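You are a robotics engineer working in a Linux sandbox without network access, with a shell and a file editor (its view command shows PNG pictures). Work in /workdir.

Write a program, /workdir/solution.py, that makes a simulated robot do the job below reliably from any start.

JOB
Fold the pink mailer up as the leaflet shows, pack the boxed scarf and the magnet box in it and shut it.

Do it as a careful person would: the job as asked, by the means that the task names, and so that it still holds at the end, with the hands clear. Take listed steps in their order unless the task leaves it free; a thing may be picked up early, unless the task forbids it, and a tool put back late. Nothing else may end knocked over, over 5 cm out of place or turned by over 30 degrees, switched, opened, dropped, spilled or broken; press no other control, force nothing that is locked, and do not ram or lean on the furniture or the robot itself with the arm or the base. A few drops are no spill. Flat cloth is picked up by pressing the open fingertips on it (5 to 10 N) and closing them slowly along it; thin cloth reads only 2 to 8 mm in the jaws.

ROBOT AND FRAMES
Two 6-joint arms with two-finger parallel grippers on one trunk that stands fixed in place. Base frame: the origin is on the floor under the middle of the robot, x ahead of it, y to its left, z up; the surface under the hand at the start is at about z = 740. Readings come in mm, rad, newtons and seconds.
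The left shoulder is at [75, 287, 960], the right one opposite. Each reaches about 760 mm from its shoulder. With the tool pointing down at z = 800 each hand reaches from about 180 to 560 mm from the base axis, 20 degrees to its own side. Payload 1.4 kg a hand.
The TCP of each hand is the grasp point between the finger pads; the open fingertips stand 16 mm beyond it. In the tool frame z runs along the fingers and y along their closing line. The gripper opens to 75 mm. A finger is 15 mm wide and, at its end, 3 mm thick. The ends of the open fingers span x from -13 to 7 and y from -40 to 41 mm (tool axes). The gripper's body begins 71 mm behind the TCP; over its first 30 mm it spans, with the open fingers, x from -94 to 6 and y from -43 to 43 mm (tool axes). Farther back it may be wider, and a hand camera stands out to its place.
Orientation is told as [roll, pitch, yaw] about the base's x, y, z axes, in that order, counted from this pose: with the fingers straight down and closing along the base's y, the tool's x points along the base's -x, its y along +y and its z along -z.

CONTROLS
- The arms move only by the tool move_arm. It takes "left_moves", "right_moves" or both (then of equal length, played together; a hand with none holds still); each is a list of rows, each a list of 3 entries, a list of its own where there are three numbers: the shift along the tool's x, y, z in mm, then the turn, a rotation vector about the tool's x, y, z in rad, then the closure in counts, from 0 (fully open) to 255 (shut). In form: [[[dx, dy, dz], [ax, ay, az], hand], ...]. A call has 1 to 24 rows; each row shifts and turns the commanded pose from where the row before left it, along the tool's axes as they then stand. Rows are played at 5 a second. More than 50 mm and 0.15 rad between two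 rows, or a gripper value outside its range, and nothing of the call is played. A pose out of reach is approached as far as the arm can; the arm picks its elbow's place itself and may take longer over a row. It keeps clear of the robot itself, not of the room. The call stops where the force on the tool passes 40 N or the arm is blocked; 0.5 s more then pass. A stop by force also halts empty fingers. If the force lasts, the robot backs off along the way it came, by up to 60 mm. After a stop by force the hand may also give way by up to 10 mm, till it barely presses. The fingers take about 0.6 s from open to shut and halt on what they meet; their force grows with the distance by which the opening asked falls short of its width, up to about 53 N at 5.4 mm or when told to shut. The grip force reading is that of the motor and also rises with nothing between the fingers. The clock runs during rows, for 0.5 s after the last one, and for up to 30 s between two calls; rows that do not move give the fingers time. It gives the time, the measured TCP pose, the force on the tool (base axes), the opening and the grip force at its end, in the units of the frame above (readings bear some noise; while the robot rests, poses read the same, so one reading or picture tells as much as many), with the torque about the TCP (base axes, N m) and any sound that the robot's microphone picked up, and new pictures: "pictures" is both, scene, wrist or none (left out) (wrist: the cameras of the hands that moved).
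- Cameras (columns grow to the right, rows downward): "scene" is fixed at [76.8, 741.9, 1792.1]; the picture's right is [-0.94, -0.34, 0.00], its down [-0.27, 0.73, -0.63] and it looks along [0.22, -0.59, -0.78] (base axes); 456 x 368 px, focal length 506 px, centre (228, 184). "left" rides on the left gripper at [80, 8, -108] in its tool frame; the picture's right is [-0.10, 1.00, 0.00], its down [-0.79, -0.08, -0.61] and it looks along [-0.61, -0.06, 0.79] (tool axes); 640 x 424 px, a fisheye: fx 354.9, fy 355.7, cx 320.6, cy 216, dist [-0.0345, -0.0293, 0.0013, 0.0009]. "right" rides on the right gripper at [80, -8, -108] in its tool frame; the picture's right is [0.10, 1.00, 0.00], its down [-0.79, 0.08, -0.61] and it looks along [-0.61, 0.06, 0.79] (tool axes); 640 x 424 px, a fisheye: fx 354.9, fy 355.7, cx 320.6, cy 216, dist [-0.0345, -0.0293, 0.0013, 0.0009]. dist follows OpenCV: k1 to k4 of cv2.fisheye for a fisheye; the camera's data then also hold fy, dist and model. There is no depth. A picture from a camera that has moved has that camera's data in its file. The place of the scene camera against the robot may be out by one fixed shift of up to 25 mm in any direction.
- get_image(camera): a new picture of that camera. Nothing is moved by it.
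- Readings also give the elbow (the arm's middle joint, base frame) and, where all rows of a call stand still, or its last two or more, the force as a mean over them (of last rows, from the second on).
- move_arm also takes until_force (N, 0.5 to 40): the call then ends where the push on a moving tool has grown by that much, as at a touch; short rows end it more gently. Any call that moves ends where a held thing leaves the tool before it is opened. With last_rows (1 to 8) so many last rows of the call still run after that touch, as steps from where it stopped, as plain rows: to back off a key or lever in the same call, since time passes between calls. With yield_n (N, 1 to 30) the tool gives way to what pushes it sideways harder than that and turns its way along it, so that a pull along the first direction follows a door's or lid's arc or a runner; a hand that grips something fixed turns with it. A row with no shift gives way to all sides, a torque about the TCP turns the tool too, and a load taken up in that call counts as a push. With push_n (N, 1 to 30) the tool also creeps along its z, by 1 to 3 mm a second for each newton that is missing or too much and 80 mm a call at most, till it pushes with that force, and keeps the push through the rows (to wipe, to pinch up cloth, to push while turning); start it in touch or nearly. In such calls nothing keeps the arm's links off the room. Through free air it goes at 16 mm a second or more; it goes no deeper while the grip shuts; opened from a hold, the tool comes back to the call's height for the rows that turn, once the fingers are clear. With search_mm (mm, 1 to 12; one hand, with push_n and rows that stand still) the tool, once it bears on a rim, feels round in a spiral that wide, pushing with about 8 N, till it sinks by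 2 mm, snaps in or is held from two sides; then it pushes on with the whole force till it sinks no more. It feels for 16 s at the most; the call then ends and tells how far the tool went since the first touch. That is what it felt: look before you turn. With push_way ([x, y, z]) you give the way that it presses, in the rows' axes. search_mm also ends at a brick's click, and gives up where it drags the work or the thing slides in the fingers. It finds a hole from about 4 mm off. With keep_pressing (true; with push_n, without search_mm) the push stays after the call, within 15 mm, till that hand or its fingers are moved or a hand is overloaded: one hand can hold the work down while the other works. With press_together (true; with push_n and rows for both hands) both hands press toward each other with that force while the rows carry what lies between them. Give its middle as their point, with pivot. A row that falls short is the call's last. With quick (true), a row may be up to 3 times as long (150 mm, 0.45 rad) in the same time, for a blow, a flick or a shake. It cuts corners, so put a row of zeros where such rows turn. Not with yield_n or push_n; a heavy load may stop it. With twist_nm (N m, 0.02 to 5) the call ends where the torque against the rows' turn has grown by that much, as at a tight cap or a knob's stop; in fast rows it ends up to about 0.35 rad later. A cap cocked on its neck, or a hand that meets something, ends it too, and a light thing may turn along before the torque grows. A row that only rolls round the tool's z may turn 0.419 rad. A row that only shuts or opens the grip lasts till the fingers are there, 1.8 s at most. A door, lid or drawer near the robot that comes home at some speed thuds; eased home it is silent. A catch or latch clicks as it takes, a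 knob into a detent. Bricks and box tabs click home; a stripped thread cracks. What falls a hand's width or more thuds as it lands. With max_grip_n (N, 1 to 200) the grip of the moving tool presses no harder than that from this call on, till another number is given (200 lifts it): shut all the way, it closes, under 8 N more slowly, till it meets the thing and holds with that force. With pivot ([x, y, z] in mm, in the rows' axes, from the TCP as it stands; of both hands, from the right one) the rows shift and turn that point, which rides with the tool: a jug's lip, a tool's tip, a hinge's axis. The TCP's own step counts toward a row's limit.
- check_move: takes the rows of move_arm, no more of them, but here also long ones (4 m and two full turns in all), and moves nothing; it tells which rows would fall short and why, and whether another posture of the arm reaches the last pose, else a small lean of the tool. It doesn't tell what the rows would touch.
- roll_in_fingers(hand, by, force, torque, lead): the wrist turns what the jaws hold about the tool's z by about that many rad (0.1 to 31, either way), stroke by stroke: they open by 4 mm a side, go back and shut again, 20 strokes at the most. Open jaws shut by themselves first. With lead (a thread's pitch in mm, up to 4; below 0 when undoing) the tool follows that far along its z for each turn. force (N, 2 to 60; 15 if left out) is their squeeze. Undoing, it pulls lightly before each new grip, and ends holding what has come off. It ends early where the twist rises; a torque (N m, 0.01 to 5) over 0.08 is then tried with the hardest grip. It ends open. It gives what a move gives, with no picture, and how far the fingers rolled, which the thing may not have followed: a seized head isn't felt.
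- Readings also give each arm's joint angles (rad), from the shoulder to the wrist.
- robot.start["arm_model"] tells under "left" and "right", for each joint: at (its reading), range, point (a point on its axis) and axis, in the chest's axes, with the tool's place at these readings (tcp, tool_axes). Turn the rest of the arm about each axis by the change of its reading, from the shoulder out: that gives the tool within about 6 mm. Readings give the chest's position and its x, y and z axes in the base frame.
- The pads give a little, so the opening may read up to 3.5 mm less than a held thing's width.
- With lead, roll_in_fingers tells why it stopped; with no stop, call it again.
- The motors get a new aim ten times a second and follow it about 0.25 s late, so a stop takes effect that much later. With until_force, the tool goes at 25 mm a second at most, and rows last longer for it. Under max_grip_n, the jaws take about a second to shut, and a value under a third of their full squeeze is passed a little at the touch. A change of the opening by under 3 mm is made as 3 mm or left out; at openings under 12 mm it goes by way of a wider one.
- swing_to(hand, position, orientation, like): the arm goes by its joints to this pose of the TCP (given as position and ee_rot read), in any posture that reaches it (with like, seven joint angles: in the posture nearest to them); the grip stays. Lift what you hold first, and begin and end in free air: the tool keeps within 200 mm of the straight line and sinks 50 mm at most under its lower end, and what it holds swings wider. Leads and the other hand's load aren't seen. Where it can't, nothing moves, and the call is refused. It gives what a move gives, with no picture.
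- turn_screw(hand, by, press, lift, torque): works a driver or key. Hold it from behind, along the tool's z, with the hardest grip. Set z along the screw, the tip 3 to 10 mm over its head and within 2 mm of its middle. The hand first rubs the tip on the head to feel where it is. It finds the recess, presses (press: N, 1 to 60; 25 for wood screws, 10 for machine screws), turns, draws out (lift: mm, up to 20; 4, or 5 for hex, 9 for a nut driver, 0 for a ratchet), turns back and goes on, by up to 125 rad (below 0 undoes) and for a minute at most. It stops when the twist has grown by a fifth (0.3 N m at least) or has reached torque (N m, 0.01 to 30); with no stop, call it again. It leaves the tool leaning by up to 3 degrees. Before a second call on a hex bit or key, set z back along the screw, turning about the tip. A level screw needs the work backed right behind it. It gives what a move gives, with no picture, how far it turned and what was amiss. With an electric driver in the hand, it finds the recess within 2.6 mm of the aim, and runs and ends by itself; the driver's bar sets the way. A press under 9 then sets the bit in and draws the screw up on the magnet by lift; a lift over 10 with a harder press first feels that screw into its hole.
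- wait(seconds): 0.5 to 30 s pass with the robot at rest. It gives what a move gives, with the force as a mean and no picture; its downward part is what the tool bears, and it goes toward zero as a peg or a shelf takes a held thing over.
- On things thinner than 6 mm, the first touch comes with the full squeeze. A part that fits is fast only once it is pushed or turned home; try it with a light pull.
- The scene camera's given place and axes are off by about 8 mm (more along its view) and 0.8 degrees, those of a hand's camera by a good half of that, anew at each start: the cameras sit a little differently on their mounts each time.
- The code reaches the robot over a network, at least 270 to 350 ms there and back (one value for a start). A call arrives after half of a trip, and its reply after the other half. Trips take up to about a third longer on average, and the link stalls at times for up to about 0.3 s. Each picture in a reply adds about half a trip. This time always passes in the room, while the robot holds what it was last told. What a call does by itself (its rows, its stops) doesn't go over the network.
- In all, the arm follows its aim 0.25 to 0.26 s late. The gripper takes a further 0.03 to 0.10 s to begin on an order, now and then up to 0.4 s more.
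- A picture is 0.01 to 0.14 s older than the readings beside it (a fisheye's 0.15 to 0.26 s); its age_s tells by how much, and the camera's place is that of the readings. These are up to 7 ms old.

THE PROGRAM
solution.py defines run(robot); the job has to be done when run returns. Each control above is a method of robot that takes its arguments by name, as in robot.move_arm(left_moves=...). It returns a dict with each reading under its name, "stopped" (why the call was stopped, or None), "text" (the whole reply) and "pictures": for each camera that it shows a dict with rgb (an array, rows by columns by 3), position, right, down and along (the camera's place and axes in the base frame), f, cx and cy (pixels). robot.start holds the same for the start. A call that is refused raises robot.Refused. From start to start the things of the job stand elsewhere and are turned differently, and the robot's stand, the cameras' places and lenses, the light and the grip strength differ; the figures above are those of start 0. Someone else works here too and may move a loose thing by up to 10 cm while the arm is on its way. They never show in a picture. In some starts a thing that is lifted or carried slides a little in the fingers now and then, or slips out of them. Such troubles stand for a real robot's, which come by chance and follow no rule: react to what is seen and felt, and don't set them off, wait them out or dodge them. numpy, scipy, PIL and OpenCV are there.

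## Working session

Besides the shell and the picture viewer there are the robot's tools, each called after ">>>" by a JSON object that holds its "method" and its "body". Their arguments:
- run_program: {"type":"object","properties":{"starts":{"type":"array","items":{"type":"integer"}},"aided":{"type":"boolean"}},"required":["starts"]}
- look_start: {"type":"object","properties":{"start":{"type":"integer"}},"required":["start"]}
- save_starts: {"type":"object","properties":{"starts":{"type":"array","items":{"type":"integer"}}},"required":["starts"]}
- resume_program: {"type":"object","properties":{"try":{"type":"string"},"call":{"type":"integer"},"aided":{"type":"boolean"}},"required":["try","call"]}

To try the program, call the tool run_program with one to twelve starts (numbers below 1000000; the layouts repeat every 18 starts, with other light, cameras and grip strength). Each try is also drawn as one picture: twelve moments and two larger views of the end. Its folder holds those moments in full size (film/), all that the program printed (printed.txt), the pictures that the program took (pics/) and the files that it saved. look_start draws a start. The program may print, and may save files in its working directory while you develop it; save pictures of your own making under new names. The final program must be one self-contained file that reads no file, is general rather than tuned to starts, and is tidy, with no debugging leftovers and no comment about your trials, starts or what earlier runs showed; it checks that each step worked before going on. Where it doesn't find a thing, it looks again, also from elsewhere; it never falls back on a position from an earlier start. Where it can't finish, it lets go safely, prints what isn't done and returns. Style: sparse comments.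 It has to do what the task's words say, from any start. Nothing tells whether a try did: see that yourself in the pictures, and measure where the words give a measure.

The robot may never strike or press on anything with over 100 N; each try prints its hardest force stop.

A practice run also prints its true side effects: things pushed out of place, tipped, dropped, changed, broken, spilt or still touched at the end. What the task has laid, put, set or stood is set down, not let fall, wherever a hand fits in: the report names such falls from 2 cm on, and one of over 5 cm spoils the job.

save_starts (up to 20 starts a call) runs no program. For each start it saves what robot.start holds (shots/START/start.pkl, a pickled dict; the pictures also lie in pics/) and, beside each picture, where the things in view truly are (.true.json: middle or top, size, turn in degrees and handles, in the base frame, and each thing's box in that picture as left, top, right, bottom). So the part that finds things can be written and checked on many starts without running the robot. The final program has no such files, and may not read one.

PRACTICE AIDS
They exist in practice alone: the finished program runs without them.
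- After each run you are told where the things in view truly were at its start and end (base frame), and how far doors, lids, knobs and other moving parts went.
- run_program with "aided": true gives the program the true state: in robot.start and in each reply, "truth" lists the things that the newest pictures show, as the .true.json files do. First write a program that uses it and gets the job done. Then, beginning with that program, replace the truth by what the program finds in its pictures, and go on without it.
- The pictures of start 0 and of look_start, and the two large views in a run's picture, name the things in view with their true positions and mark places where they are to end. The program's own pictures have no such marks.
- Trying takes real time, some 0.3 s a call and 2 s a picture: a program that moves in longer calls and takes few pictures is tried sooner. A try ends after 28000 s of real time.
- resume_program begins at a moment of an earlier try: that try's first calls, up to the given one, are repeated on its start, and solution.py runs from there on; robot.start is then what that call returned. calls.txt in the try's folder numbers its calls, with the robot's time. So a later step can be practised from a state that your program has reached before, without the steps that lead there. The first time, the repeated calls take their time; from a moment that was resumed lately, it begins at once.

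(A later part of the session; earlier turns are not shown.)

```bash
cd /workdir && sed -n 1,440p dev/job.py
```

```text
WORK_X, LID_X = 408, 395


def span(a, b, step):
    return np.linspace(a, b, 1 + max(1, math.ceil(abs(b - a) / step)))


def along(table, t):
    """The columns of a table of rows, interpolated at t on its first column."""
    table = np.array(table, float)
    return [np.interp(t, table[:, 0], column) for column in table.T[1:]]


def wall_axes(end, wall, ear=0):
    """Up a wall (end: -1 front, 1 back), out along its ear, and the ear's inward normal."""
    (c, s), (C, S) = cs(wall), cs(ear)
    inward, side = vec(-end * s, 0, c), vec(0, 1, 0)
    return vec(end * c, 0, s), C * side + S * inward, C * inward - S * side


def ear_point(end, wall, ear, up, out, off=0):
    u, d, n = wall_axes(end, wall, ear)
    return vec(WALL_X * end, EAR_Y, CARD / 2) + up * u + out * d - off * n


def ear_pinch(end, table, wall, camera_up=False, opening=0):
    """The tool on an ear; the table's rows are wall angle, ear angle, slant of the fingers, up and out."""
    ear, slant, up, out = along(table, wall)
    u, d, _ = wall_axes(end, wall, ear)
    c, s = cs(slant)
    return tool(ear_point(end, wall, ear, up, out), -(c * d + s * u), (c * u - s * d) * (1 if camera_up else -1),
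                TIP + [0, max(0, opening / 2 - 2), 0])


BACK_ARC = [(0, 42, -5, 38, 23), (20, 42, 10, 38, 23), (58, 38, 28, 38, 24), (80, 15, 29, 39, 24),
            (100, -15, 29, 39, 24), (130, -24, 29, 39, 24), (158, -35, 29, 39, 24)]
FRONT_LIFT = [(0, 42, 0, 38, 16), (30, 42, 18, 39, 16), (70, 28, 42, 41, 16), (95, 12, 46, 42, 16)]
FRONT_ARC = [(50, 20, 32, 38, 14), (70, 15, 32, 38, 14), (95, -10, 32, 38, 14), (130, -22, 32, 38, 14),
             (165, -38, 32, 37, 14)]
EAR_LIFT = [(6, 0), (14, 1), (24, 5), (32, 9.5), (38, 15)]
SIDE_LIFT = [(6, 0), (14, 0), (34, -2), (48, 2), (58, 8), (70, 16), (82, 27)]
# ear angle, then the tool's ahead, inward and camera bearing
SWEEP = {-1: [(-25, 25, 34, 247), (20, 25, 27, 245), (60, 20, 26, 243), (100, 10, 26, 240), (150, -11, 28, 249)],
         1: [(-50, -2, 28, 208), (20, -2, 30, 232), (50, 13, 36, 240), (100, 25, 42, 243), (150, 35, 44, 246)]}
# the inner fingertip's x, y and z, the tool's ahead and inward lean and the opening
RAISE = [(-13, 199, 7, 27, 38, 0), (-13, 192, 20, 27, 38, 0), (-13, 181, 41, 27, 38, 0), (-13, 163, 63, 27, 38, 14),
         (-13, 141, 79, 27, 36, 40), (-13, 119, 89, 27, 34, 64), (-13, 96, 94, 27, 32, 64), (-13, 76, 91, 27, 32, 64)]
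ROLL = [(-13, 62, 83, 27, 32, 64), (-13, 53, 71, 27, 30, 64), (-13, 50, 57, 27, 24, 62), (-13, 53, 44, 27, 16, 54),
        (-13, 60, 32, 27, 12, 42), (-9, 62, 21, 30, 6, 36), (-6, 65, 13, 31, 0, 30)]
REROLL = [(-13, 100, 94, 27, 32, 75), (-13, 60, 84, 27, 32, 75), (-13, 30, 78, 27, 32, 75), (-13, 35, 60, 27, 25, 64),
          (-13, 42, 44, 27, 16, 54), (-13, 54, 32, 27, 12, 42), *ROLL[-2:]]
PINCH = [(-6, 70, 15, 31, 0, 22), (-6, 74, 19, 31, 0, 17), (-6, 77.5, 24, 31, 0, 13)]
WALL, EAR = {-1: 'front', 1: 'back'}, {-1: 'fear', 1: 'bear'}
POISED = (49, 113)
TUCKING = [POISED, (58, 113), (69, 106)]
LOWER = [(2, -25, 83), (-18, -10, 80), (-32, 0, 70)]
ITEMS = {'boxed scarf': (120, 54, 18), 'magnet box': (72, 46, 16)}


def astride(x, y, z, ahead=27, inward=0, opening=0):
    return pose((x, y, z), ahead, inward, 180, TIP - [0, opening / 2, 0])


def flap(name, back, lid, angle):
    """A flap of the lid as a frame: origin on its crease, x along the lid, y outward, z into the box."""
    F = fold({'back': back, 'lid': lid, name: angle})[name]
    origin = {'wingL': (115.3, WING_Y), 'tuck': (219.7, 0), 'lid': (115.3, 0)}[name]
    return F @ frame(p=[*origin, CARD / 2])


def flap_pinch(F, x, y, slant):
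    c, s = cs(slant)
    return F @ tool((x, y, 0), vec(-c, -s, 0), vec(-s, c, 0))


def corners(size, grow=0):
    return vec(*[(x, y, z) for x in (-.5, .5) for y in (-.5, .5) for z in (-1, 0)]) * (vec(*size) + grow) + UP * grow / 2


def forked(point, side):
    return pose(point, 12, 27, 90, TIP + [0, side, 0])


def carrying(x, y, z):
    return pose((x, y, z), 4, 12, 90)


class Job(Rig):
    def __init__(self, robot):
        super().__init__(robot)
        self.lead = self.left
        self.carrier = {}

    def survey(self):
        self.mailer = frame(p=(WORK_X, 0, TABLE))
        self.locate()
        self.calibrate()
        self.square(nearer_only=True)
        self.lead = self.right if self.mailer[1, 3] > 5 else self.left

    def calibrate(self):
        over = pose((-30, 110, 110), 10, 15, 180)
        shots = {arm: [] for arm in self.arms}
        for opening in (75, 0):
            self.go({arm: [over] for arm in self.arms}, opening=opening, still=4)
            for arm in self.arms:
                shots[arm].append((self.picture(arm), arm.opening))
        for arm in self.arms:
            arm.lens = find_lens(arm.s, shots[arm])
        for arm in self.arms:
            self.see(arm)

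    def park(self, *arms):
        self.go({arm: [pose((-50, 220, 130), 10, 20, 150)] for arm in arms}, still=1)
        for arm in arms:
            arm.resync()

    def inspect(self, arm, *mishaps):
        """Look at the whole mailer from above one side; failing that, from elsewhere and for any fold."""
        for k, (point, camera) in enumerate((((0, 190, 120), 170), ((-40, 210, 170), 160), ((-70, 150, 190), 185))):
            if k == 2:
                self.locate()
            arm.go(pose(point, 5, 30, camera), still=1)
            arm.resync()
            if self.look(arm, *mishaps):
                return
            self.doubt(20)
        raise Trouble('the mailer is not to be seen')

    def doubt(self, degrees):
        self.spread, self.drift = {c: max(spread, degrees) for c, spread in self.spread.items()}, 40

    def take_stock(self):
        for arm in (self.lead, self.lead.other):
            self.inspect(arm)
            self.park(arm)

    def withdraw(self):
        """Set down what is carried, let go and bring both hands clear."""
        for arm in self.arms:
            if arm.load:
                for _ in range(2):
                    arm.press(4, rows=20)
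            arm.load = []
            arm.set_grip(arm.opening + 16, rows=3, max_grip_n=200)
        for arm in sorted(self.arms, key=lambda arm: -arm.tip()[2]):
            if arm.tip()[2] < 100:
                arm.rise(12)
            back = shifted(arm.aim, -arm.aim[:3, 2] * np.clip(110 - arm.tip()[2], 20, 90))
            self.play({arm: [(T, arm.grip) for T in between(arm.aim, back, 15)]})
            self.park(arm)

    def hold(self, arm, x, y, ahead, inward, camera, force=20, short=0):
        """Press the floor down; short keeps the wrist in front of the upright lid on the way there."""
        def at(z, short=0):
            return pose((x - short, y, z), ahead, inward, camera)
        arm.go(shifted(at(105, short), (-15, 40, 0)), at(80, short), at(20, short), at(20), opening=0, still=2)
        self.see(arm)
        arm.settle(at(9), tries=1, near=2)
        for less in (0, 3, 6):
            arm.press(5, rows=4)
            if arm.press(force - less, rows=6, keep_pressing=True):
                return
        raise Trouble('the mailer could not be held down')

    def unhold(self, arm):
        arm.rise(20)
        T = arm.pose()
        arm.go(shifted(T, (-10, 10, 70)), shifted(T, (-25, 90, 95)))
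        self.park(arm)

    def pry(self, arm, x, edge, lift, ahead, preload, opening, **expected):
        """Lift a flap off the table by the friction of one finger pad on its cut edge; lift has rows of up, inward."""
        def at(gap, z):
            return pose((x, edge + gap, z), ahead, 7, 188, vec(7, opening / 2, 14.5))
        arm.go(at(25, 85), at(16, 60), at(14, 20), opening=opening, still=2)
        self.see(arm)
        arm.settle(at(8, 10), near=2)
        arm.go(at(7, 3), step=5)
        arm.press(7, rows=7)
        self.note(arm, 'down', False)
        arm.press(3, by=(0, apply(at(-preload, 0), TIP)[1] - arm.tip()[1], 0), rows=6)
        self.note(arm, 'preloaded', False)
        inward, top = self.mailer[:3, 1] * -arm.s, lift[-1][0]
        path = [shifted(arm.aim, inward * along(lift, up)[0] + UP * up) for up in span(6, top, 3.5)]
        self.play({arm: [(T, arm.grip) for T in path + path[-1:]]})
        self.note(arm, 'pried')
        arm.sag = np.zeros(6)
        arm.go(at(14, top + 2), still=1)
        arm.level(0)
        arm.expect(**expected)
        self.look(arm)

    def pry_ear(self, arm, end):
        for preload in (15, 21, 27, 21):
            if arm.angle(EAR[end]) > 10:
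                return
            self.pry(arm, end * 80, 134.5, EAR_LIFT, 18 if end > 0 else 5, preload, 75, **{EAR[end]: (12, 9)})
        if arm.angle(EAR[end]) < 10:
            raise Trouble('an ear would not lift off the table')

    def scoop_ear(self, arm, end, at):
        """Pinch an ear of a wall that lies flat, one finger sliding in under it."""
        self.pry_ear(arm, end)
        T = at(0, 36)
        arm.go(shifted(T, (0, 62, 40)), opening=36)
        arm.settle(shifted(T, (0, 45, -3)), 1)
        self.look(arm)
        low = UP * (4 - apply(T, TIP + [0, 16, 0])[2])
        arm.settle(shifted(T, low + (0, 36, 0)), 1)
        arm.go(shifted(T, low + (0, 12, 0)), shifted(T, (0, -2, -1)), step=8, still=1)
        arm.go(*[at(0, o) for o in (29, 22, 15, 8)], opening=(29, 22, 15, 8), still=1)
        arm.set_grip(0, rows=4, max_grip_n=25)
        self.note(arm, 'grip')

    def pinch_ear(self, arm, T):
        arm.go(shifted(T, -T[:3, 2] * 70), opening=34)
        arm.settle(shifted(T, -T[:3, 2] * 45), 1)
        self.look(arm)
        arm.go(T, step=10, still=1)
        arm.set_grip(0, rows=4, max_grip_n=200)
        self.note(arm, 'grip')

    def turn(self, arm, at, *stops):
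        """Carry the pinched ear round through these wall angles; False as soon as the fingers are empty."""
        for a, b in zip(stops, stops[1:]):
            if arm.opening > 1:
                arm.go(*[at(t) for t in span(a, b, 4)[1:]], still=1)
                self.note(arm, f'turn {b}', False)
        return arm.opening > 1

    def let_go(self, arm, end, wall, ear):
        """wall, ear: the angles that they should spring back to."""
        held, T, self.drift = arm.opening > 1, arm.pose(), 15
        arm.set_grip(26, max_grip_n=200)
        arm.go(shifted(T, -T[:3, 2] * 50 + (0, 10, 5)), still=1)
        arm.expect(**{WALL[end]: (wall, 10) if held else (40, 25), EAR[end]: (ear, 10 if held else 20)})
        self.look(arm)
        arm.go(shifted(T, -T[:3, 2] * 70 + (-15, 35, 20)))

    def push_blank(self, end, x):
        """Both hands push on the side panels' edges at this end till the mailer's middle is at x, square."""
        def at(gap, z):
            return pose((end * (49.7 + gap), 186, z), 0, 33, 90)
        self.go({arm: [shifted(at(12, 70), (0, 25, 0)), at(12, 16)] for arm in self.arms}, opening=0, still=2)
        for arm in self.arms:
            self.look(arm)
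            arm.settle(at(12, 5), tries=1, near=2)
        goal = frame(p=[x, self.mailer[1, 3], TABLE])
        way = {arm: goal @ arm.own(at(1.5, 0)) for arm in self.arms}
        self.press({arm: np.zeros(3) for arm in self.arms}, 2, rows=4)
        for gain in (1, 1.2):
            by = {arm: (apply(way[arm], TIP) - apply(arm.in_base(), TIP)) * [gain, 0, 0] for arm in self.arms}
            self.press(by, 2, rows=3 + int(max(abs(b[0]) for b in by.values()) / 8))
        self.press({arm: vec(end * 16, 0, 0) for arm in self.arms}, 1, rows=3)
        self.mailer = goal
        for arm in self.arms:
            arm.rise(15)
        self.go({arm: [shifted(at(15, 70), (0, 25, 0))] for arm in self.arms}, still=1)
        for arm in self.arms:
            self.look(arm)

    def square(self, slack=12, nearer_only=False):
        x, yaw = self.mailer[0, 3], math.degrees(math.asin(self.mailer[1, 0]))
        ahead = 186 * abs(cs(yaw)[1])
        if x > WORK_X + slack or abs(yaw) > slack / 2.4:
            self.push_blank(1, min(WORK_X, x - ahead))
        if self.mailer[0, 3] < WORK_X - slack and not nearer_only:
            self.push_blank(-1, WORK_X)

    def back_wall(self):
        """Fold the wall far past upright and keep it there a while, so that it stays up."""
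        def at(wall, opening=0):
            tilt, yaw = along([(60, 0, 0), (80, 2, 0), (105, 2, 0), (125, 0, 4), (155, 0, 12)], wall)
            return frame(rz(yaw) @ rx(tilt), UP * 1.5 * tilt) @ ear_pinch(1, BACK_ARC, wall, False, opening)
        arm = self.lead
        for _ in range(4):
            self.park(arm)
            self.hold(arm.other, -8, 42, 18, 20, 90)
            start = self.angles['back'] if self.angles['back'] > 20 else 0
            if start:
                self.pinch_ear(arm, at(start))
            else:
                self.scoop_ear(arm, 1, at)
            if self.turn(arm, at, start, max(start, 40), max(start, 65)):
                arm.set_grip(0, max_grip_n=200)
            held = self.turn(arm, at, max(start, 65), 92)
            self.unhold(arm.other)
            if held:
                self.mailer = frame(p=[WORK_X, self.mailer[1, 3], TABLE])
                arm.go(at(100), step=10)
            if self.turn(arm, at, 100, 140, 162):
                self.robot.wait(seconds=10)
            self.turn(arm, at, 162, 97)
            arm.expect(wing=(-10, 12), tuck=(5, 12), front=(2, 5))
            arm.other.expect(bear=(-15, 10))
            self.let_go(arm, 1, 89, -10)
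            self.park(*self.arms)
            self.square()
            if self.angles['back'] > 68:
                return
        raise Trouble('the back wall would not stay up')

    def front_wall(self):
        """Lift the wall with one grip on its ear, then fold it far past upright with another."""
        def lifting(wall, opening=0):
            return ear_pinch(-1, FRONT_LIFT, wall, True, opening)

        def over(wall):
            return ear_pinch(-1, FRONT_ARC, wall)
        arm = self.lead
        self.hold(arm.other, 14, 52, 5, 25, 76, short=58)
        for _ in range(6):
            if self.angles['front'] < 22:
                self.scoop_ear(arm, -1, lifting)
                self.turn(arm, lifting, 0, 60, 96, 65)
                self.let_go(arm, -1, 40, 15)
            else:
                start = max(self.angles['front'], 50)
                arm.go(pose((-90, 170, 110), 10, 35, 150))
                self.pinch_ear(arm, over(start))
                if self.turn(arm, over, start, 120, 157):
                    self.robot.wait(seconds=10)
                self.turn(arm, over, 157, 97)
                arm.other.expect(fear=(-20, 10))
                self.let_go(arm, -1, 89, -10)
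            if self.angles['front'] > 72:
                self.park(arm)
                self.unhold(arm.other)
                return self.square(slack=14)
        raise Trouble('the front wall would not stay up')

    def hold_floor(self, arm):
        self.hold(arm, -14, 51, 9, 23, 91)

    def sweep_ear(self, arm, end, last, higher):
        """Wipe an ear round with the shut fingers; half way there the wall's lean is read again."""
        def at(angle):
            wall = self.angles[WALL[end]]
            lean = np.interp(angle, (0, 35, 70, 100, 160), (wall, max(wall, 84), halfway, halfway, halfway - 7))
            return pose(ear_point(end, lean, angle, 20.5 + 1.5 * end + higher, 32, 4.5), *along(SWEEP[end], angle))
        first, halfway = min(arm.angle(EAR[end]), 20) - 30, min(self.angles[WALL[end]] + 7, 86)
        wide = shifted(at(first), (end * 8, 42, 8))
        arm.go(pose((end * 25, 190, 110), 5, 28, 240), shifted(wide, (0, 20, 55)), wide, opening=0, still=2)
        self.look(arm)
        arm.settle(shifted(at(first), (end * 6, 26, 0)), tries=1, near=3)
        arm.go(*[at(t) for t in span(first, 70, 10)], step=12, still=2)
        arm.expect(**{EAR[end]: (max(arm.angle(EAR[end]), 70), 10), WALL[end]: (halfway, 6)})
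        if self.look(arm):
            halfway = min(self.angles[WALL[end]], 86)
        arm.go(*[at(t) for t in span(70, last, 10)], step=12, still=1)
        if last > 150:
            arm.settle(at(last), near=2.5)
            self.robot.wait(seconds=4)
        self.note(arm, 'swept')
        arm.go(*[at(a) for a in span(last, 60, 14)[1:]])
        arm.go(shifted(at(60), (0, 45, 30)), shifted(at(60), (-10 * end, 65, 75)))
        arm.expect(**{EAR[end]: (70, 27), WALL[end]: (halfway - 7, 10)})

    def nudge(self, arm, end, again):
        """Push a wall upright from outside, the back one by the lid's wing."""
        def at(angle):
            if end < 0:
                return pose(ear_point(-1, angle, 0, 42, -12, 4.5), 22, 25, 245)
            F = fold({**self.angles, 'back': angle, 'wingL': arm.angle('wing')})
            return pose(apply(F['wingL'], [176, 113, -3]), -3, 42, 95)
        wall = self.angles[WALL[end]]
        first = wall - 10 if end > 0 else wall - 22
        behind = shifted(at(first), ((end > 0) * (14 + 7 * again), 0, 0))
        arm.go(pose((0, 200, 140), 5, 30, 170), shifted(behind, (0, 55, 35)), behind, opening=0, still=1)
        arm.go(*[at(a) for a in span(first, 97, 6)], step=10, still=1 + 20 * again)
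        self.note(arm, 'nudged', False)
        last = min(wall, 68)
        arm.go(*[at(a) for a in span(97, last, 6)], shifted(at(last), (0, 55, 35)), step=15)
        arm.expect(**{WALL[end]: (min(wall + 14, 87), 9)})

    def fold_ears(self, arm, upright=0, square=85):
        """Get one side's ears in at right angles, and the front and back walls at least this upright."""
        swept, nudged = [], []
        for tries in range(16):
            self.inspect(arm)
            ears = [end for end in EAR if arm.angle(EAR[end]) < square - swept.count(end)]
            walls = [end for end in ears[:1] or WALL
                     if self.angles[WALL[end]] < (76 if ears else upright) - tries / 2 and nudged.count(end) < 2]
            if walls:
                self.nudge(arm, walls[0], nudged.count(walls[0]))
                nudged.append(walls[0])
            elif ears:
                end = ears[0]
                lightly = arm.angle(EAR[end]) > 60 and end not in swept
                self.sweep_ear(arm, end, 135 if lightly else 160, min(2.5 * swept.count(end), 7))
                swept, nudged = swept + [end], [other for other in nudged if other != end]
            else:
                return
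        raise Trouble('the ears would not stay folded in')

    def first_ears(self):
        self.hold_floor(self.lead.other)
        self.fold_ears(self.lead)
        self.park(self.lead)
        self.unhold(self.lead.other)

    def first_side(self):
        self.hold_floor(self.lead)
        self.fold_side(self.lead.other)
        self.unhold(self.lead)
        self.lead.expect(fear=(82, 14))

    def second_side(self):
        self.hold_wall(self.lead.other)
        self.fold_side(self.lead)
        self.lean_lid(self.lead)
        self.leave_wall(self.lead.other)
        self.take_stock()

    def lift_side(self, arm):
        for preload in (21, 25, 21, 29, 25, 18, 29, 25, 0):
            if 2 * arm.angle('outer') + arm.angle('top') + arm.angle('inner') > 6:
                return
            if preload:
                self.pry(arm, -6, 214.7, SIDE_LIFT, 22, preload, 56, outer=(0, 2), top=(9, 7), inner=(0, 2))
        raise Trouble('a side would not lift off the table')

    def follow(self, arm, rows, step=10):
        arm.go(*[astride(*row) for row in rows], opening=[row[-1] for row in rows], step=step, still=1)
        self.note(arm, 'roll', False)

    def raise_side(self, arm):
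        """One finger slides under the side and pushes it up against the ears."""
        for square in (85, 89, 91, 91):
            self.fold_ears(arm, 84, square)
            self.lift_side(arm)
            arm.go(astride(-13, 238, 60, 27, 25), astride(-13, 232, 16, 27, 38), opening=0, still=2)
            self.look(arm)
            arm.settle(astride(-13, 224, 7, 27, 38), 1)
            self.follow(arm, RAISE)
            arm.expect(outer=(85, 7), top=(33, 9), inner=(6, 4))
            self.look(arm, dict(outer=55, top=65), dict(outer=16, top=75), dict(outer=0, top=10))
```

```bash
cd /workdir && sed -n 441,869p dev/job.py
```

```text
            if arm.angle('outer') > 68:
                return
            arm.go(shifted(arm.pose(), (-10, 35, 55)), step=15)
            arm.expect(outer=(arm.angle('outer') * .4, 12), top=(arm.angle('top') * .5, 14), inner=(2, 4))
        raise Trouble('a side wall would not rise')

    def fold_side(self, arm):
        """Roll the inner wall over the ears, start its tabs in their slots and press them home from the ridge."""
        if arm.latched:
            return
        self.raise_side(arm)
        for roll in (ROLL, REROLL, REROLL, REROLL, REROLL):
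            self.follow(arm, roll)
            self.start_tabs(arm)
            arm.expect(outer=(90, 1), top=(78, 4), inner=(102, 4), fear=(90, 1), bear=(90, 1))
            self.over_ridge(arm, -28, 82, 17, 5, 2, dict(outer=52, top=53, inner=66))
            if arm.angle('outer') > 75:
                for force in (5, 11, 17, 22):
                    arm.press(force, rows=5 if force < 9 else 3)
                    self.note(arm, f'ridge {force}', False)
                arm.rise(18)
            if self.heard.count('click') > 1:
                arm.latched, self.heard = True, ''
                return arm.expect(top=(86, 3), inner=(94, 3), front=(89, 2), back=(89, 2))
        raise Trouble('a side wall did not latch')

    def start_tabs(self, arm):
        """A light pinch brings the tabs over their slots, and sliding down the wall draws them in."""
        self.follow(arm, PINCH, 2)
        arm.set_grip(0, rows=5, max_grip_n=16)
        self.note(arm, 'pinched', False)
        if 6 < arm.opening < 12:
            self.mailer = self.mailer @ frame(p=(0, arm.s * (arm.tip()[1] - 84.7), 0))
            for force in (12, 20, 26):
                if 'click' not in self.heard and arm.tip()[2] > 7:
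                    arm.press(force, rows=5)
                    self.note(arm, f'slid {force}', False)
        self.leave_wall(arm)
        self.drift = 8

    def over_ridge(self, arm, x, y, ahead, inward, opening, *mishaps):
        def at(z):
            return pose((x, y, z), ahead, inward, 180)
        arm.go(at(82), opening=opening, still=2)
        self.look(arm, *mishaps)
        arm.settle(at(72))

    def take_wall(self, arm, z, x=-12, ahead=27):
        def at(z):
            return astride(x, 84.7, z, ahead)
        for _ in range(3):
            arm.go(at(84), opening=34, still=2)
            self.look(arm)
            arm.settle(at(76), 1)
            arm.go(at(z), step=15, still=1)
            arm.set_grip(0, rows=4, max_grip_n=200)
            self.note(arm, 'wall held')
            if 6 < arm.opening < 14:
                return
            self.leave_wall(arm)
        raise Trouble('a side wall could not be gripped')

    def hold_wall(self, arm):
        """Hold the box down by a finished side wall."""
        self.take_wall(arm, 32)
        for force in (6, 12):
            arm.press(force, rows=3)
        arm.press(17, rows=3, keep_pressing=True)
        self.note(arm, 'holding', False)

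    def leave_wall(self, arm):
        arm.set_grip(28, rows=3, max_grip_n=200)
        arm.rise(24)
        T = arm.pose()
        arm.go(shifted(T, (-8, 0, 80 - apply(T, TIP)[2])), step=15, still=1)

    def lean_lid(self, arm):
        """Bend the lid back, to make room for the wrists over the box."""
        def at(lid):
            return pose(apply(flap('lid', 86, 0, lid), (80, 58, 3)), 46, 12, 170)
        arm.go(*[at(a) for a in span(25, -44, 6)], opening=0, step=12, still=3)
        self.note(arm, 'lid leant')
        arm.go(at(-15), at(20), astride(-12, 85, 90, 31))
        arm.expect(lid=(-17, 9), back=(86, 3))

    def find(self, arm, name, around, reach, hidden_ends=0):
        """The top of an item within reach of a point of the base frame, or None."""
        view = self.picture(arm)
        hidden = gripper_mask(view, arm.lens, arm.opening)
        U, edges = spot(view, arm.in_base() @ arm.lens, hidden, ITEMS[name], around, reach)
        edges = edges[hidden_ends:]
        return U if edges.mean() + edges[0] > .45 and abs(U[2, 3] - around[2]) < 15 else None

    def search(self, name):
        arms = self.arms if name == 'boxed scarf' else self.arms[::-1]
        for x, y, z, camera in ((-95, 300, 220, 180), (-30, 400, 220, 130), (-120, 170, 220, 180), (0, 250, 150, 90)):
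            for arm in arms:
                arm.go(pose((x, y, z), 15, 5, camera), opening=75, still=2)
                U = self.find(arm, name, apply(self.mailer, (30, 270 * arm.s, ITEMS[name][2])), 280)
                if U is not None:
                    return U
                self.park(arm)
        raise Trouble(f'the {name} is nowhere to be seen')

    def over_item(self, arm, name, U, up, out=0):
        """The tool across an item whose top is at U, its fingertips so far above the item's bottom."""
        V = arm.own(inv(self.mailer) @ U)
        bearing = (math.degrees(math.atan2(V[1, 0], V[0, 0])) - 35) % 180 + 35
        return frame(rz(bearing - 90), V[:3, 3]) @ carrying(0, out, up - ITEMS[name][2])

    def holds(self, arm, name):
        return abs(arm.opening - ITEMS[name][1]) < 5

    def grasp(self, arm, name, U, opening, lift):
        length, width, height = ITEMS[name]
        arm.settle(self.over_item(arm, name, U, 30), 1, opening=opening)
        arm.go(self.over_item(arm, name, U, 4), step=9, still=2)
        arm.set_grip(0, rows=4, max_grip_n=30)
        self.note(arm, 'gripped')
        if self.holds(arm, name):
            arm.go(self.over_item(arm, name, U, 4 + lift), step=10, still=1)
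        if self.holds(arm, name):
            arm.load = [apply(inv(carrying(0, 0, 4 - height)), corners((width, length + 5, height), 5))]
            self.carrier[name] = arm
            return True
        arm.set_grip(opening, max_grip_n=200)
        arm.rise(70)
        return False

    def pick(self, name):
        """Take an item off the table, following it if it is moved; gives the arm, or None."""
        U = self.search(name)
        arm = self.left if apply(inv(self.mailer), U[:3, 3])[1] > 0 else self.right
        for up, out in ((105, 25), (44, 0), (44, 0), (44, 0), (44, 0)):
            arm.settle(self.over_item(arm, name, U, up, out), 1, near=4, opening=75)
            before, U = U, self.find(arm, name, vec(*U[:2, 3], TABLE + ITEMS[name][2]), 130)
            if U is None:
                arm.rise(70)
                return None
            if not out and np.linalg.norm(U[:2, 3] - before[:2, 3]) < 9:
                break
        return arm if self.grasp(arm, name, U, 75, 16) else None

    def carry(self, arm, name):
        arm.go(shifted(arm.pose(), (0, max(215 - arm.tip()[1], 0), 0)), carrying(4, 215, 22), carrying(4, 200, 92), still=1)
        if self.holds(arm, name):
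            arm.go(carrying(4, 0, 92), still=2)
            if not self.look(arm):
                self.inspect(arm.other)
                self.park(arm.other)
            arm.settle(carrying(4, 0, 84), 1)

    def set_down(self, arm, name, level):
        """Lower the item onto this level in the box and let go; whether it came to lie there."""
        landed = self.holds(arm, name)
        if landed:
            arm.go(carrying(4, 0, level + 10), step=14, still=1)
            arm.press(4, rows=5)
            self.note(arm, 'down')
            landed = self.holds(arm, name) and arm.tip()[2] < level + 14
        arm.set_grip(ITEMS[name][1] + 7, rows=3, max_grip_n=200)
        arm.load = []
        arm.rise(12)
        arm.go(shifted(arm.pose(), (0, 0, max(90 - arm.tip()[2], 0))), step=15)
        return landed

    def find_inside(self, arm, name, level):
        arm.go(carrying(0, -5, 108), opening=75, still=2)
        self.look(arm)
        length, _, height = ITEMS[name]
        return self.find(arm, name, apply(self.mailer, (4, 0, level + height)), 50, hidden_ends=int(length > 100))

    def lies_clear(self, name, U, slack):
        """Whether the item leaves room for the lid's wings and its tuck flap."""
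        return (abs(apply(inv(self.mailer) @ U, corners(ITEMS[name]))[:, :2] - (4, 0)) < vec(39, 66.5) + slack).all()

    def pack(self, name, level):
        landed = False
        for tries in range(7):
            arm = self.carrier.get(name)
            U = self.find_inside(arm, name, level) if arm else None
            done = landed if U is None else self.lies_clear(name, U, tries)
            if arm and (done or U is None):
                arm.go(carrying(0, 150, 110))
                self.park(arm)
            if done:
                return
            if U is None:
                arm = self.pick(name)
                if arm:
                    self.carry(arm, name)
            elif not self.grasp(arm, name, U, ITEMS[name][1] + 14, 7):
                arm = None
            landed = bool(arm) and self.set_down(arm, name, level)
        raise Trouble(f'the {name} could not be packed')

    def pack_scarf(self):
        x, y = self.mailer[:2, 3]
        if abs(y) > 62 or x > LID_X + 22 or abs(self.mailer[1, 0]) > .14:
            arm = self.slide(np.clip(y, -50, 50))
            self.leave_wall(arm)
            self.inspect(arm)
            self.park(arm)
        self.pack('boxed scarf', CARD)

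    def pack_magnets(self):
        self.pack('magnet box', CARD + ITEMS['boxed scarf'][2])

    def slide(self, y):
        """Slide the box by one wall to where both hands reach it well; gives the arm that holds it."""
        arm = self.left if self.mailer[1, 3] > 0 else self.right
        here, self.mailer = self.mailer, frame(p=[LID_X, y, TABLE])
        self.park(arm.other)
        path, self.mailer = between(here, self.mailer, 70), here
        self.steady(arm)
        for self.mailer in path:
            arm.go(astride(-32, 85, 46, 37), step=12)
        arm.settle(astride(-32, 85, 46, 37), 1)
        self.drift = 15
        return arm

    def steady(self, arm):
        """Grip a side wall at its front end, clear of the lid's wing."""
        arm.go(astride(-45, 135, 105, 33))
        self.take_wall(arm, 46, -32, 37)

    def start_wing(self, arm):
        """Pinch the wing and give it a first fold, bringing the lid upright on the way."""
        def at(lid, wing):
            return flap_pinch(flap('wingL', 89, lid, wing), 62, 30, 48)

        def first(share=0, away=0):
            now, upright = vec(self.angles['lid'], arm.angle('wing')), vec(-4, max(arm.angle('wing'), 0))
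            R = at(-4, max(arm.angle('wing'), -5))[:3, :3]
            return frame(R, at(*now + share * (upright - now))[:3, 3] - R[:, 2] * away)
        arm.go(first(0, 75), first(0, 50), opening=50, still=2)
        self.look(arm)
        arm.go(first(), step=12, still=1)
        arm.go(*[first(t) for t in np.linspace(0, 1, 9)], opening=np.linspace(24, 0, 9), still=2, max_grip_n=25)
        self.note(arm, 'clamped')
        arm.go(*[at(-4, wing) for wing in span(max(arm.angle('wing'), 0), 80, 6)], still=1)
        self.note(arm, 'wing')
        arm.go(*[at(-4, wing) for wing in span(80, 42, 8)], still=1)
        T = at(-4, 42)
        arm.set_grip(30, max_grip_n=200)
        arm.go(shifted(T, -T[:3, 2] * 55), step=15, still=1)
        arm.expect(wing=(40, 12), lid=(-3, 7))
        self.look(arm, dict(wing=0))

    def crease_wing(self, arm, last):
        """Swing the wing in with the near finger and squeeze it flat against the lid, which the far finger backs."""
        def at(wing, away=0):
            c, s = cs(wing)
            opening = 32 * s + np.interp(wing, (100, 170), (14, 2))
            inward = np.interp(wing, (45, 90, 170), (0, 8, 2))
            T = tool((68, WING_Y + 32 * c - inward + away, 32 * s + 1), vec(-cs(56)[0], -cs(56)[1], 0), vec(-1, 1, 0),
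                     TIP - [0, opening / 2, 0])
            return flap('lid', 89, 0, self.angles['lid']) @ T, opening

        def swing(*wings, **how):
            poses, openings = zip(*map(at, wings))
            arm.go(*poses, opening=openings, **how)
        first = min(arm.angle('wing'), 80)
        arm.go(at(first, 65)[0], at(first, 40)[0], opening=at(first)[1], still=2)
        self.look(arm)
        arm.settle(at(first, 22)[0], 1)
        swing(*span(first, 100, 8), step=10, still=1)
        self.note(arm, 'creased 100')
        swing(*span(100, last, 8), step=10, still=2)
        self.note(arm, 'creased 170')
        self.robot.wait(seconds=4)
        swing(*span(last, 122, 12))
        arm.go(at(90, 22)[0], at(90, 60)[0], opening=at(90)[1], step=12, still=1)
        arm.expect(wing=(92, 12), lid=(self.angles['lid'], 6))
        self.inspect(arm, dict(wing=first))

    def fold_wing(self, arm):
        self.inspect(arm)
        for last in (163, 168, 170, 170, 170):
            if arm.angle('wing') < 28:
                self.start_wing(arm)
            if 28 <= arm.angle('wing') < 87:
                self.crease_wing(arm, last)
        if arm.angle('wing') < 87:
            raise Trouble('a wing of the lid would not stay folded')

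    def fold_flaps(self):
        self.lead = arm = self.slide(0)
        self.fold_wing(arm.other)
        self.steady(arm.other)
        self.leave_wall(arm)
        self.fold_wing(arm)
        self.fold_tuck(arm)
        self.park(arm)
        self.leave_wall(arm.other)

    def fold_tuck(self, arm):
        """Pinch the tuck flap and give it a light fold: it has to stay springy to hold the lid shut."""
        def at(lid, tuck):
            return flap_pinch(flap('tuck', 89, lid, tuck), 28, 44, 52)
        for _ in range(4):
            if self.angles['tuck'] > 38:
                return
            T = at(self.angles['lid'], self.angles['tuck'])
            arm.go(shifted(T, -T[:3, 2] * 55), opening=50, still=2)
            self.look(arm)
            lid, first = self.angles['lid'], self.angles['tuck']
            arm.go(at(lid, first), step=12, still=1)
            arm.set_grip(0, rows=4, max_grip_n=200)
            self.note(arm, 'tuck held', False)
            arm.go(*[at(np.interp(t, (first + 20, 95), (lid, -14)), t) for t in span(first, 95, 6)], still=2)
            self.note(arm, 'tuck')
            arm.go(*[at(np.interp(t, (50, 95), (0, -14)), t) for t in span(95, 50, 6)], still=1)
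            T = at(0, 50)
            arm.set_grip(36)
            arm.go(shifted(T, -T[:3, 2] * 55), step=15, still=1)
            arm.expect(tuck=(48, 12), lid=(-3, 7))
            self.look(arm, dict(tuck=5))
        raise Trouble('the tuck flap would not fold')

    def hold_ridge(self, arm):
        """Press the box down by the outer edge of a side wall, where the lid and its wing pass clear."""
        arm.go(pose((-18, 150, 100), 16, 24, 180), opening=6)
        self.over_ridge(arm, -8, 89, 16, 24, 6)
        for force in (5, 11, 17):
            arm.press(force, rows=5 if force < 9 else 3)
        arm.press(22, rows=4, keep_pressing=True)
        self.note(arm, 'ridge')

    def leave_ridge(self, arm):
        arm.rise(20)
        arm.go(shifted(arm.pose(), (-15, 50, 25)))
        self.park(arm)

    def tuck_in(self, arm):
        """The near finger pushes the tuck flap in while the far one brings the lid down."""
        def fork(lid, tuck, off=(0, 0, 0)):
            """The pose and the opening that put one fingertip on the flap and the other on the lid."""
            P = apply(flap('tuck', 89, lid, tuck), (np.interp(lid, (56, 69), (40, 27)), -32, -1.5))
            L = flap('lid', 89, 0, lid)
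            opening = np.clip((apply(inv(L), P)[2] + 1.5) / -(L[:3, 2] @ forked(P, 0)[:3, 1]), 30, 72)
            return forked(P + off, -opening / 2), opening

        def bring(A, B, off):
            poses, openings = zip(*[fork(*k, off) for k in np.linspace(A, B, 6)])
            arm.go(*poses, opening=openings, step=6)
            if B[0] > 30:
                arm.settle(poses[-1], 2, near=2)
            self.note(arm, f'fork {B[0]:.0f} {B[1]:.0f} off {arm.tip() - apply(poses[-1], TIP)}', B[0] > 50)
        T, opening = fork(self.angles['lid'], self.angles['tuck'], (0, 0, 25))
        arm.go(shifted(T, (0, 130, 25)), shifted(T, (0, 50, 0)), opening=opening, still=2)
        self.look(arm)
        lid, first, off = self.angles['lid'], self.angles['tuck'], np.zeros(3)
        arm.go(T)
        arm.settle(fork(lid, first, (0, 0, 7))[0], 1)
        path = [(lid, first), (lid + 8, 82), (44, 90)] if lid < 30 else [(lid, first), (44, 90)]
        for A, B in zip(path, path[1:]):
            bring(A, B, off)
        bring(path[-1], POISED, off)
        for _ in range(3):
            arm.expect(lid=(POISED[0] + 2, 6), tuck=(POISED[1] - 5, 10))
            self.drift, before = 8, self.mailer @ arm.own(fork(*POISED)[0])
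            self.look(arm.other)
            short = sum(POISED) - self.angles['lid'] - self.angles['tuck']
            if short < 3 and np.linalg.norm((self.mailer @ arm.own(fork(*POISED)[0]) - before)[:3, 3]) < 3:
                break
            off[0] = min(off[0] + max(short, 0) / 4, 6)
            bring(POISED, POISED, off)
        for A, B in zip(TUCKING, TUCKING[1:]):
            bring(A, B, off)

    def press_lid(self, arm, force):
        """The far finger takes the lid the rest of the way down and keeps it there a while."""
        arm.go(*[forked(point, 32) for point in LOWER], opening=64, step=6, still=1)
        self.note(arm, 'lowered')
        arm.press(force, rows=8)
        self.note(arm, 'home')
        self.robot.wait(seconds=10)
        arm.rise(20)
        arm.go(forked((-40, 20, 125), 32), forked((-40, 70, 140), 32), still=1)
        arm.expect(lid=(86, 8), tuck=(90, 8), back=(89, 3), front=(89, 3))

    def shut(self):
        arm = self.lead
        for force in (10, 14, 14, 18):
            self.hold_ridge(arm.other)
            if self.angles['lid'] < 62:
                self.tuck_in(arm)
            else:
                arm.go(forked((2, 70, 140), 32), forked((2, -25, 115), 32), opening=64)
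            self.press_lid(arm, force)
            self.park(arm)
            self.leave_ridge(arm.other)
            self.robot.wait(seconds=5)
            self.inspect(arm, dict(lid=72, tuck=95), dict(lid=48, tuck=55))
            self.park(arm)
            if self.angles['lid'] > 82:
                return
        raise Trouble('the lid would not stay shut')

    def steps(self):
        return {'find the mailer': self.survey,
                'raise the back wall': self.back_wall,
                'raise the front wall': self.front_wall,
                'fold the ears in': self.first_ears,
                'roll up one side': self.first_side,
                'roll up the other side': self.second_side,
                'pack the boxed scarf': self.pack_scarf,
                'pack the magnet box': self.pack_magnets,
                'fold the wings and the tuck flap': self.fold_flaps,
                'shut the lid': self.shut}

    def attempt(self, name, step):
        """Do a step; after trouble let go, look at things afresh and begin it again."""
        mishaps = (Trouble, self.robot.Refused, ValueError, cv2.error)
        for again in range(3):
            try:
                if again:
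                    self.doubt(10)
                    self.take_stock()
                step()
                return True
            except mishaps as trouble:
                print(f'Trying to {name}: {trouble}')
            try:
                self.withdraw()
            except mishaps as trouble:
                print(f'Bringing the hands clear: {trouble}')
        return False
```

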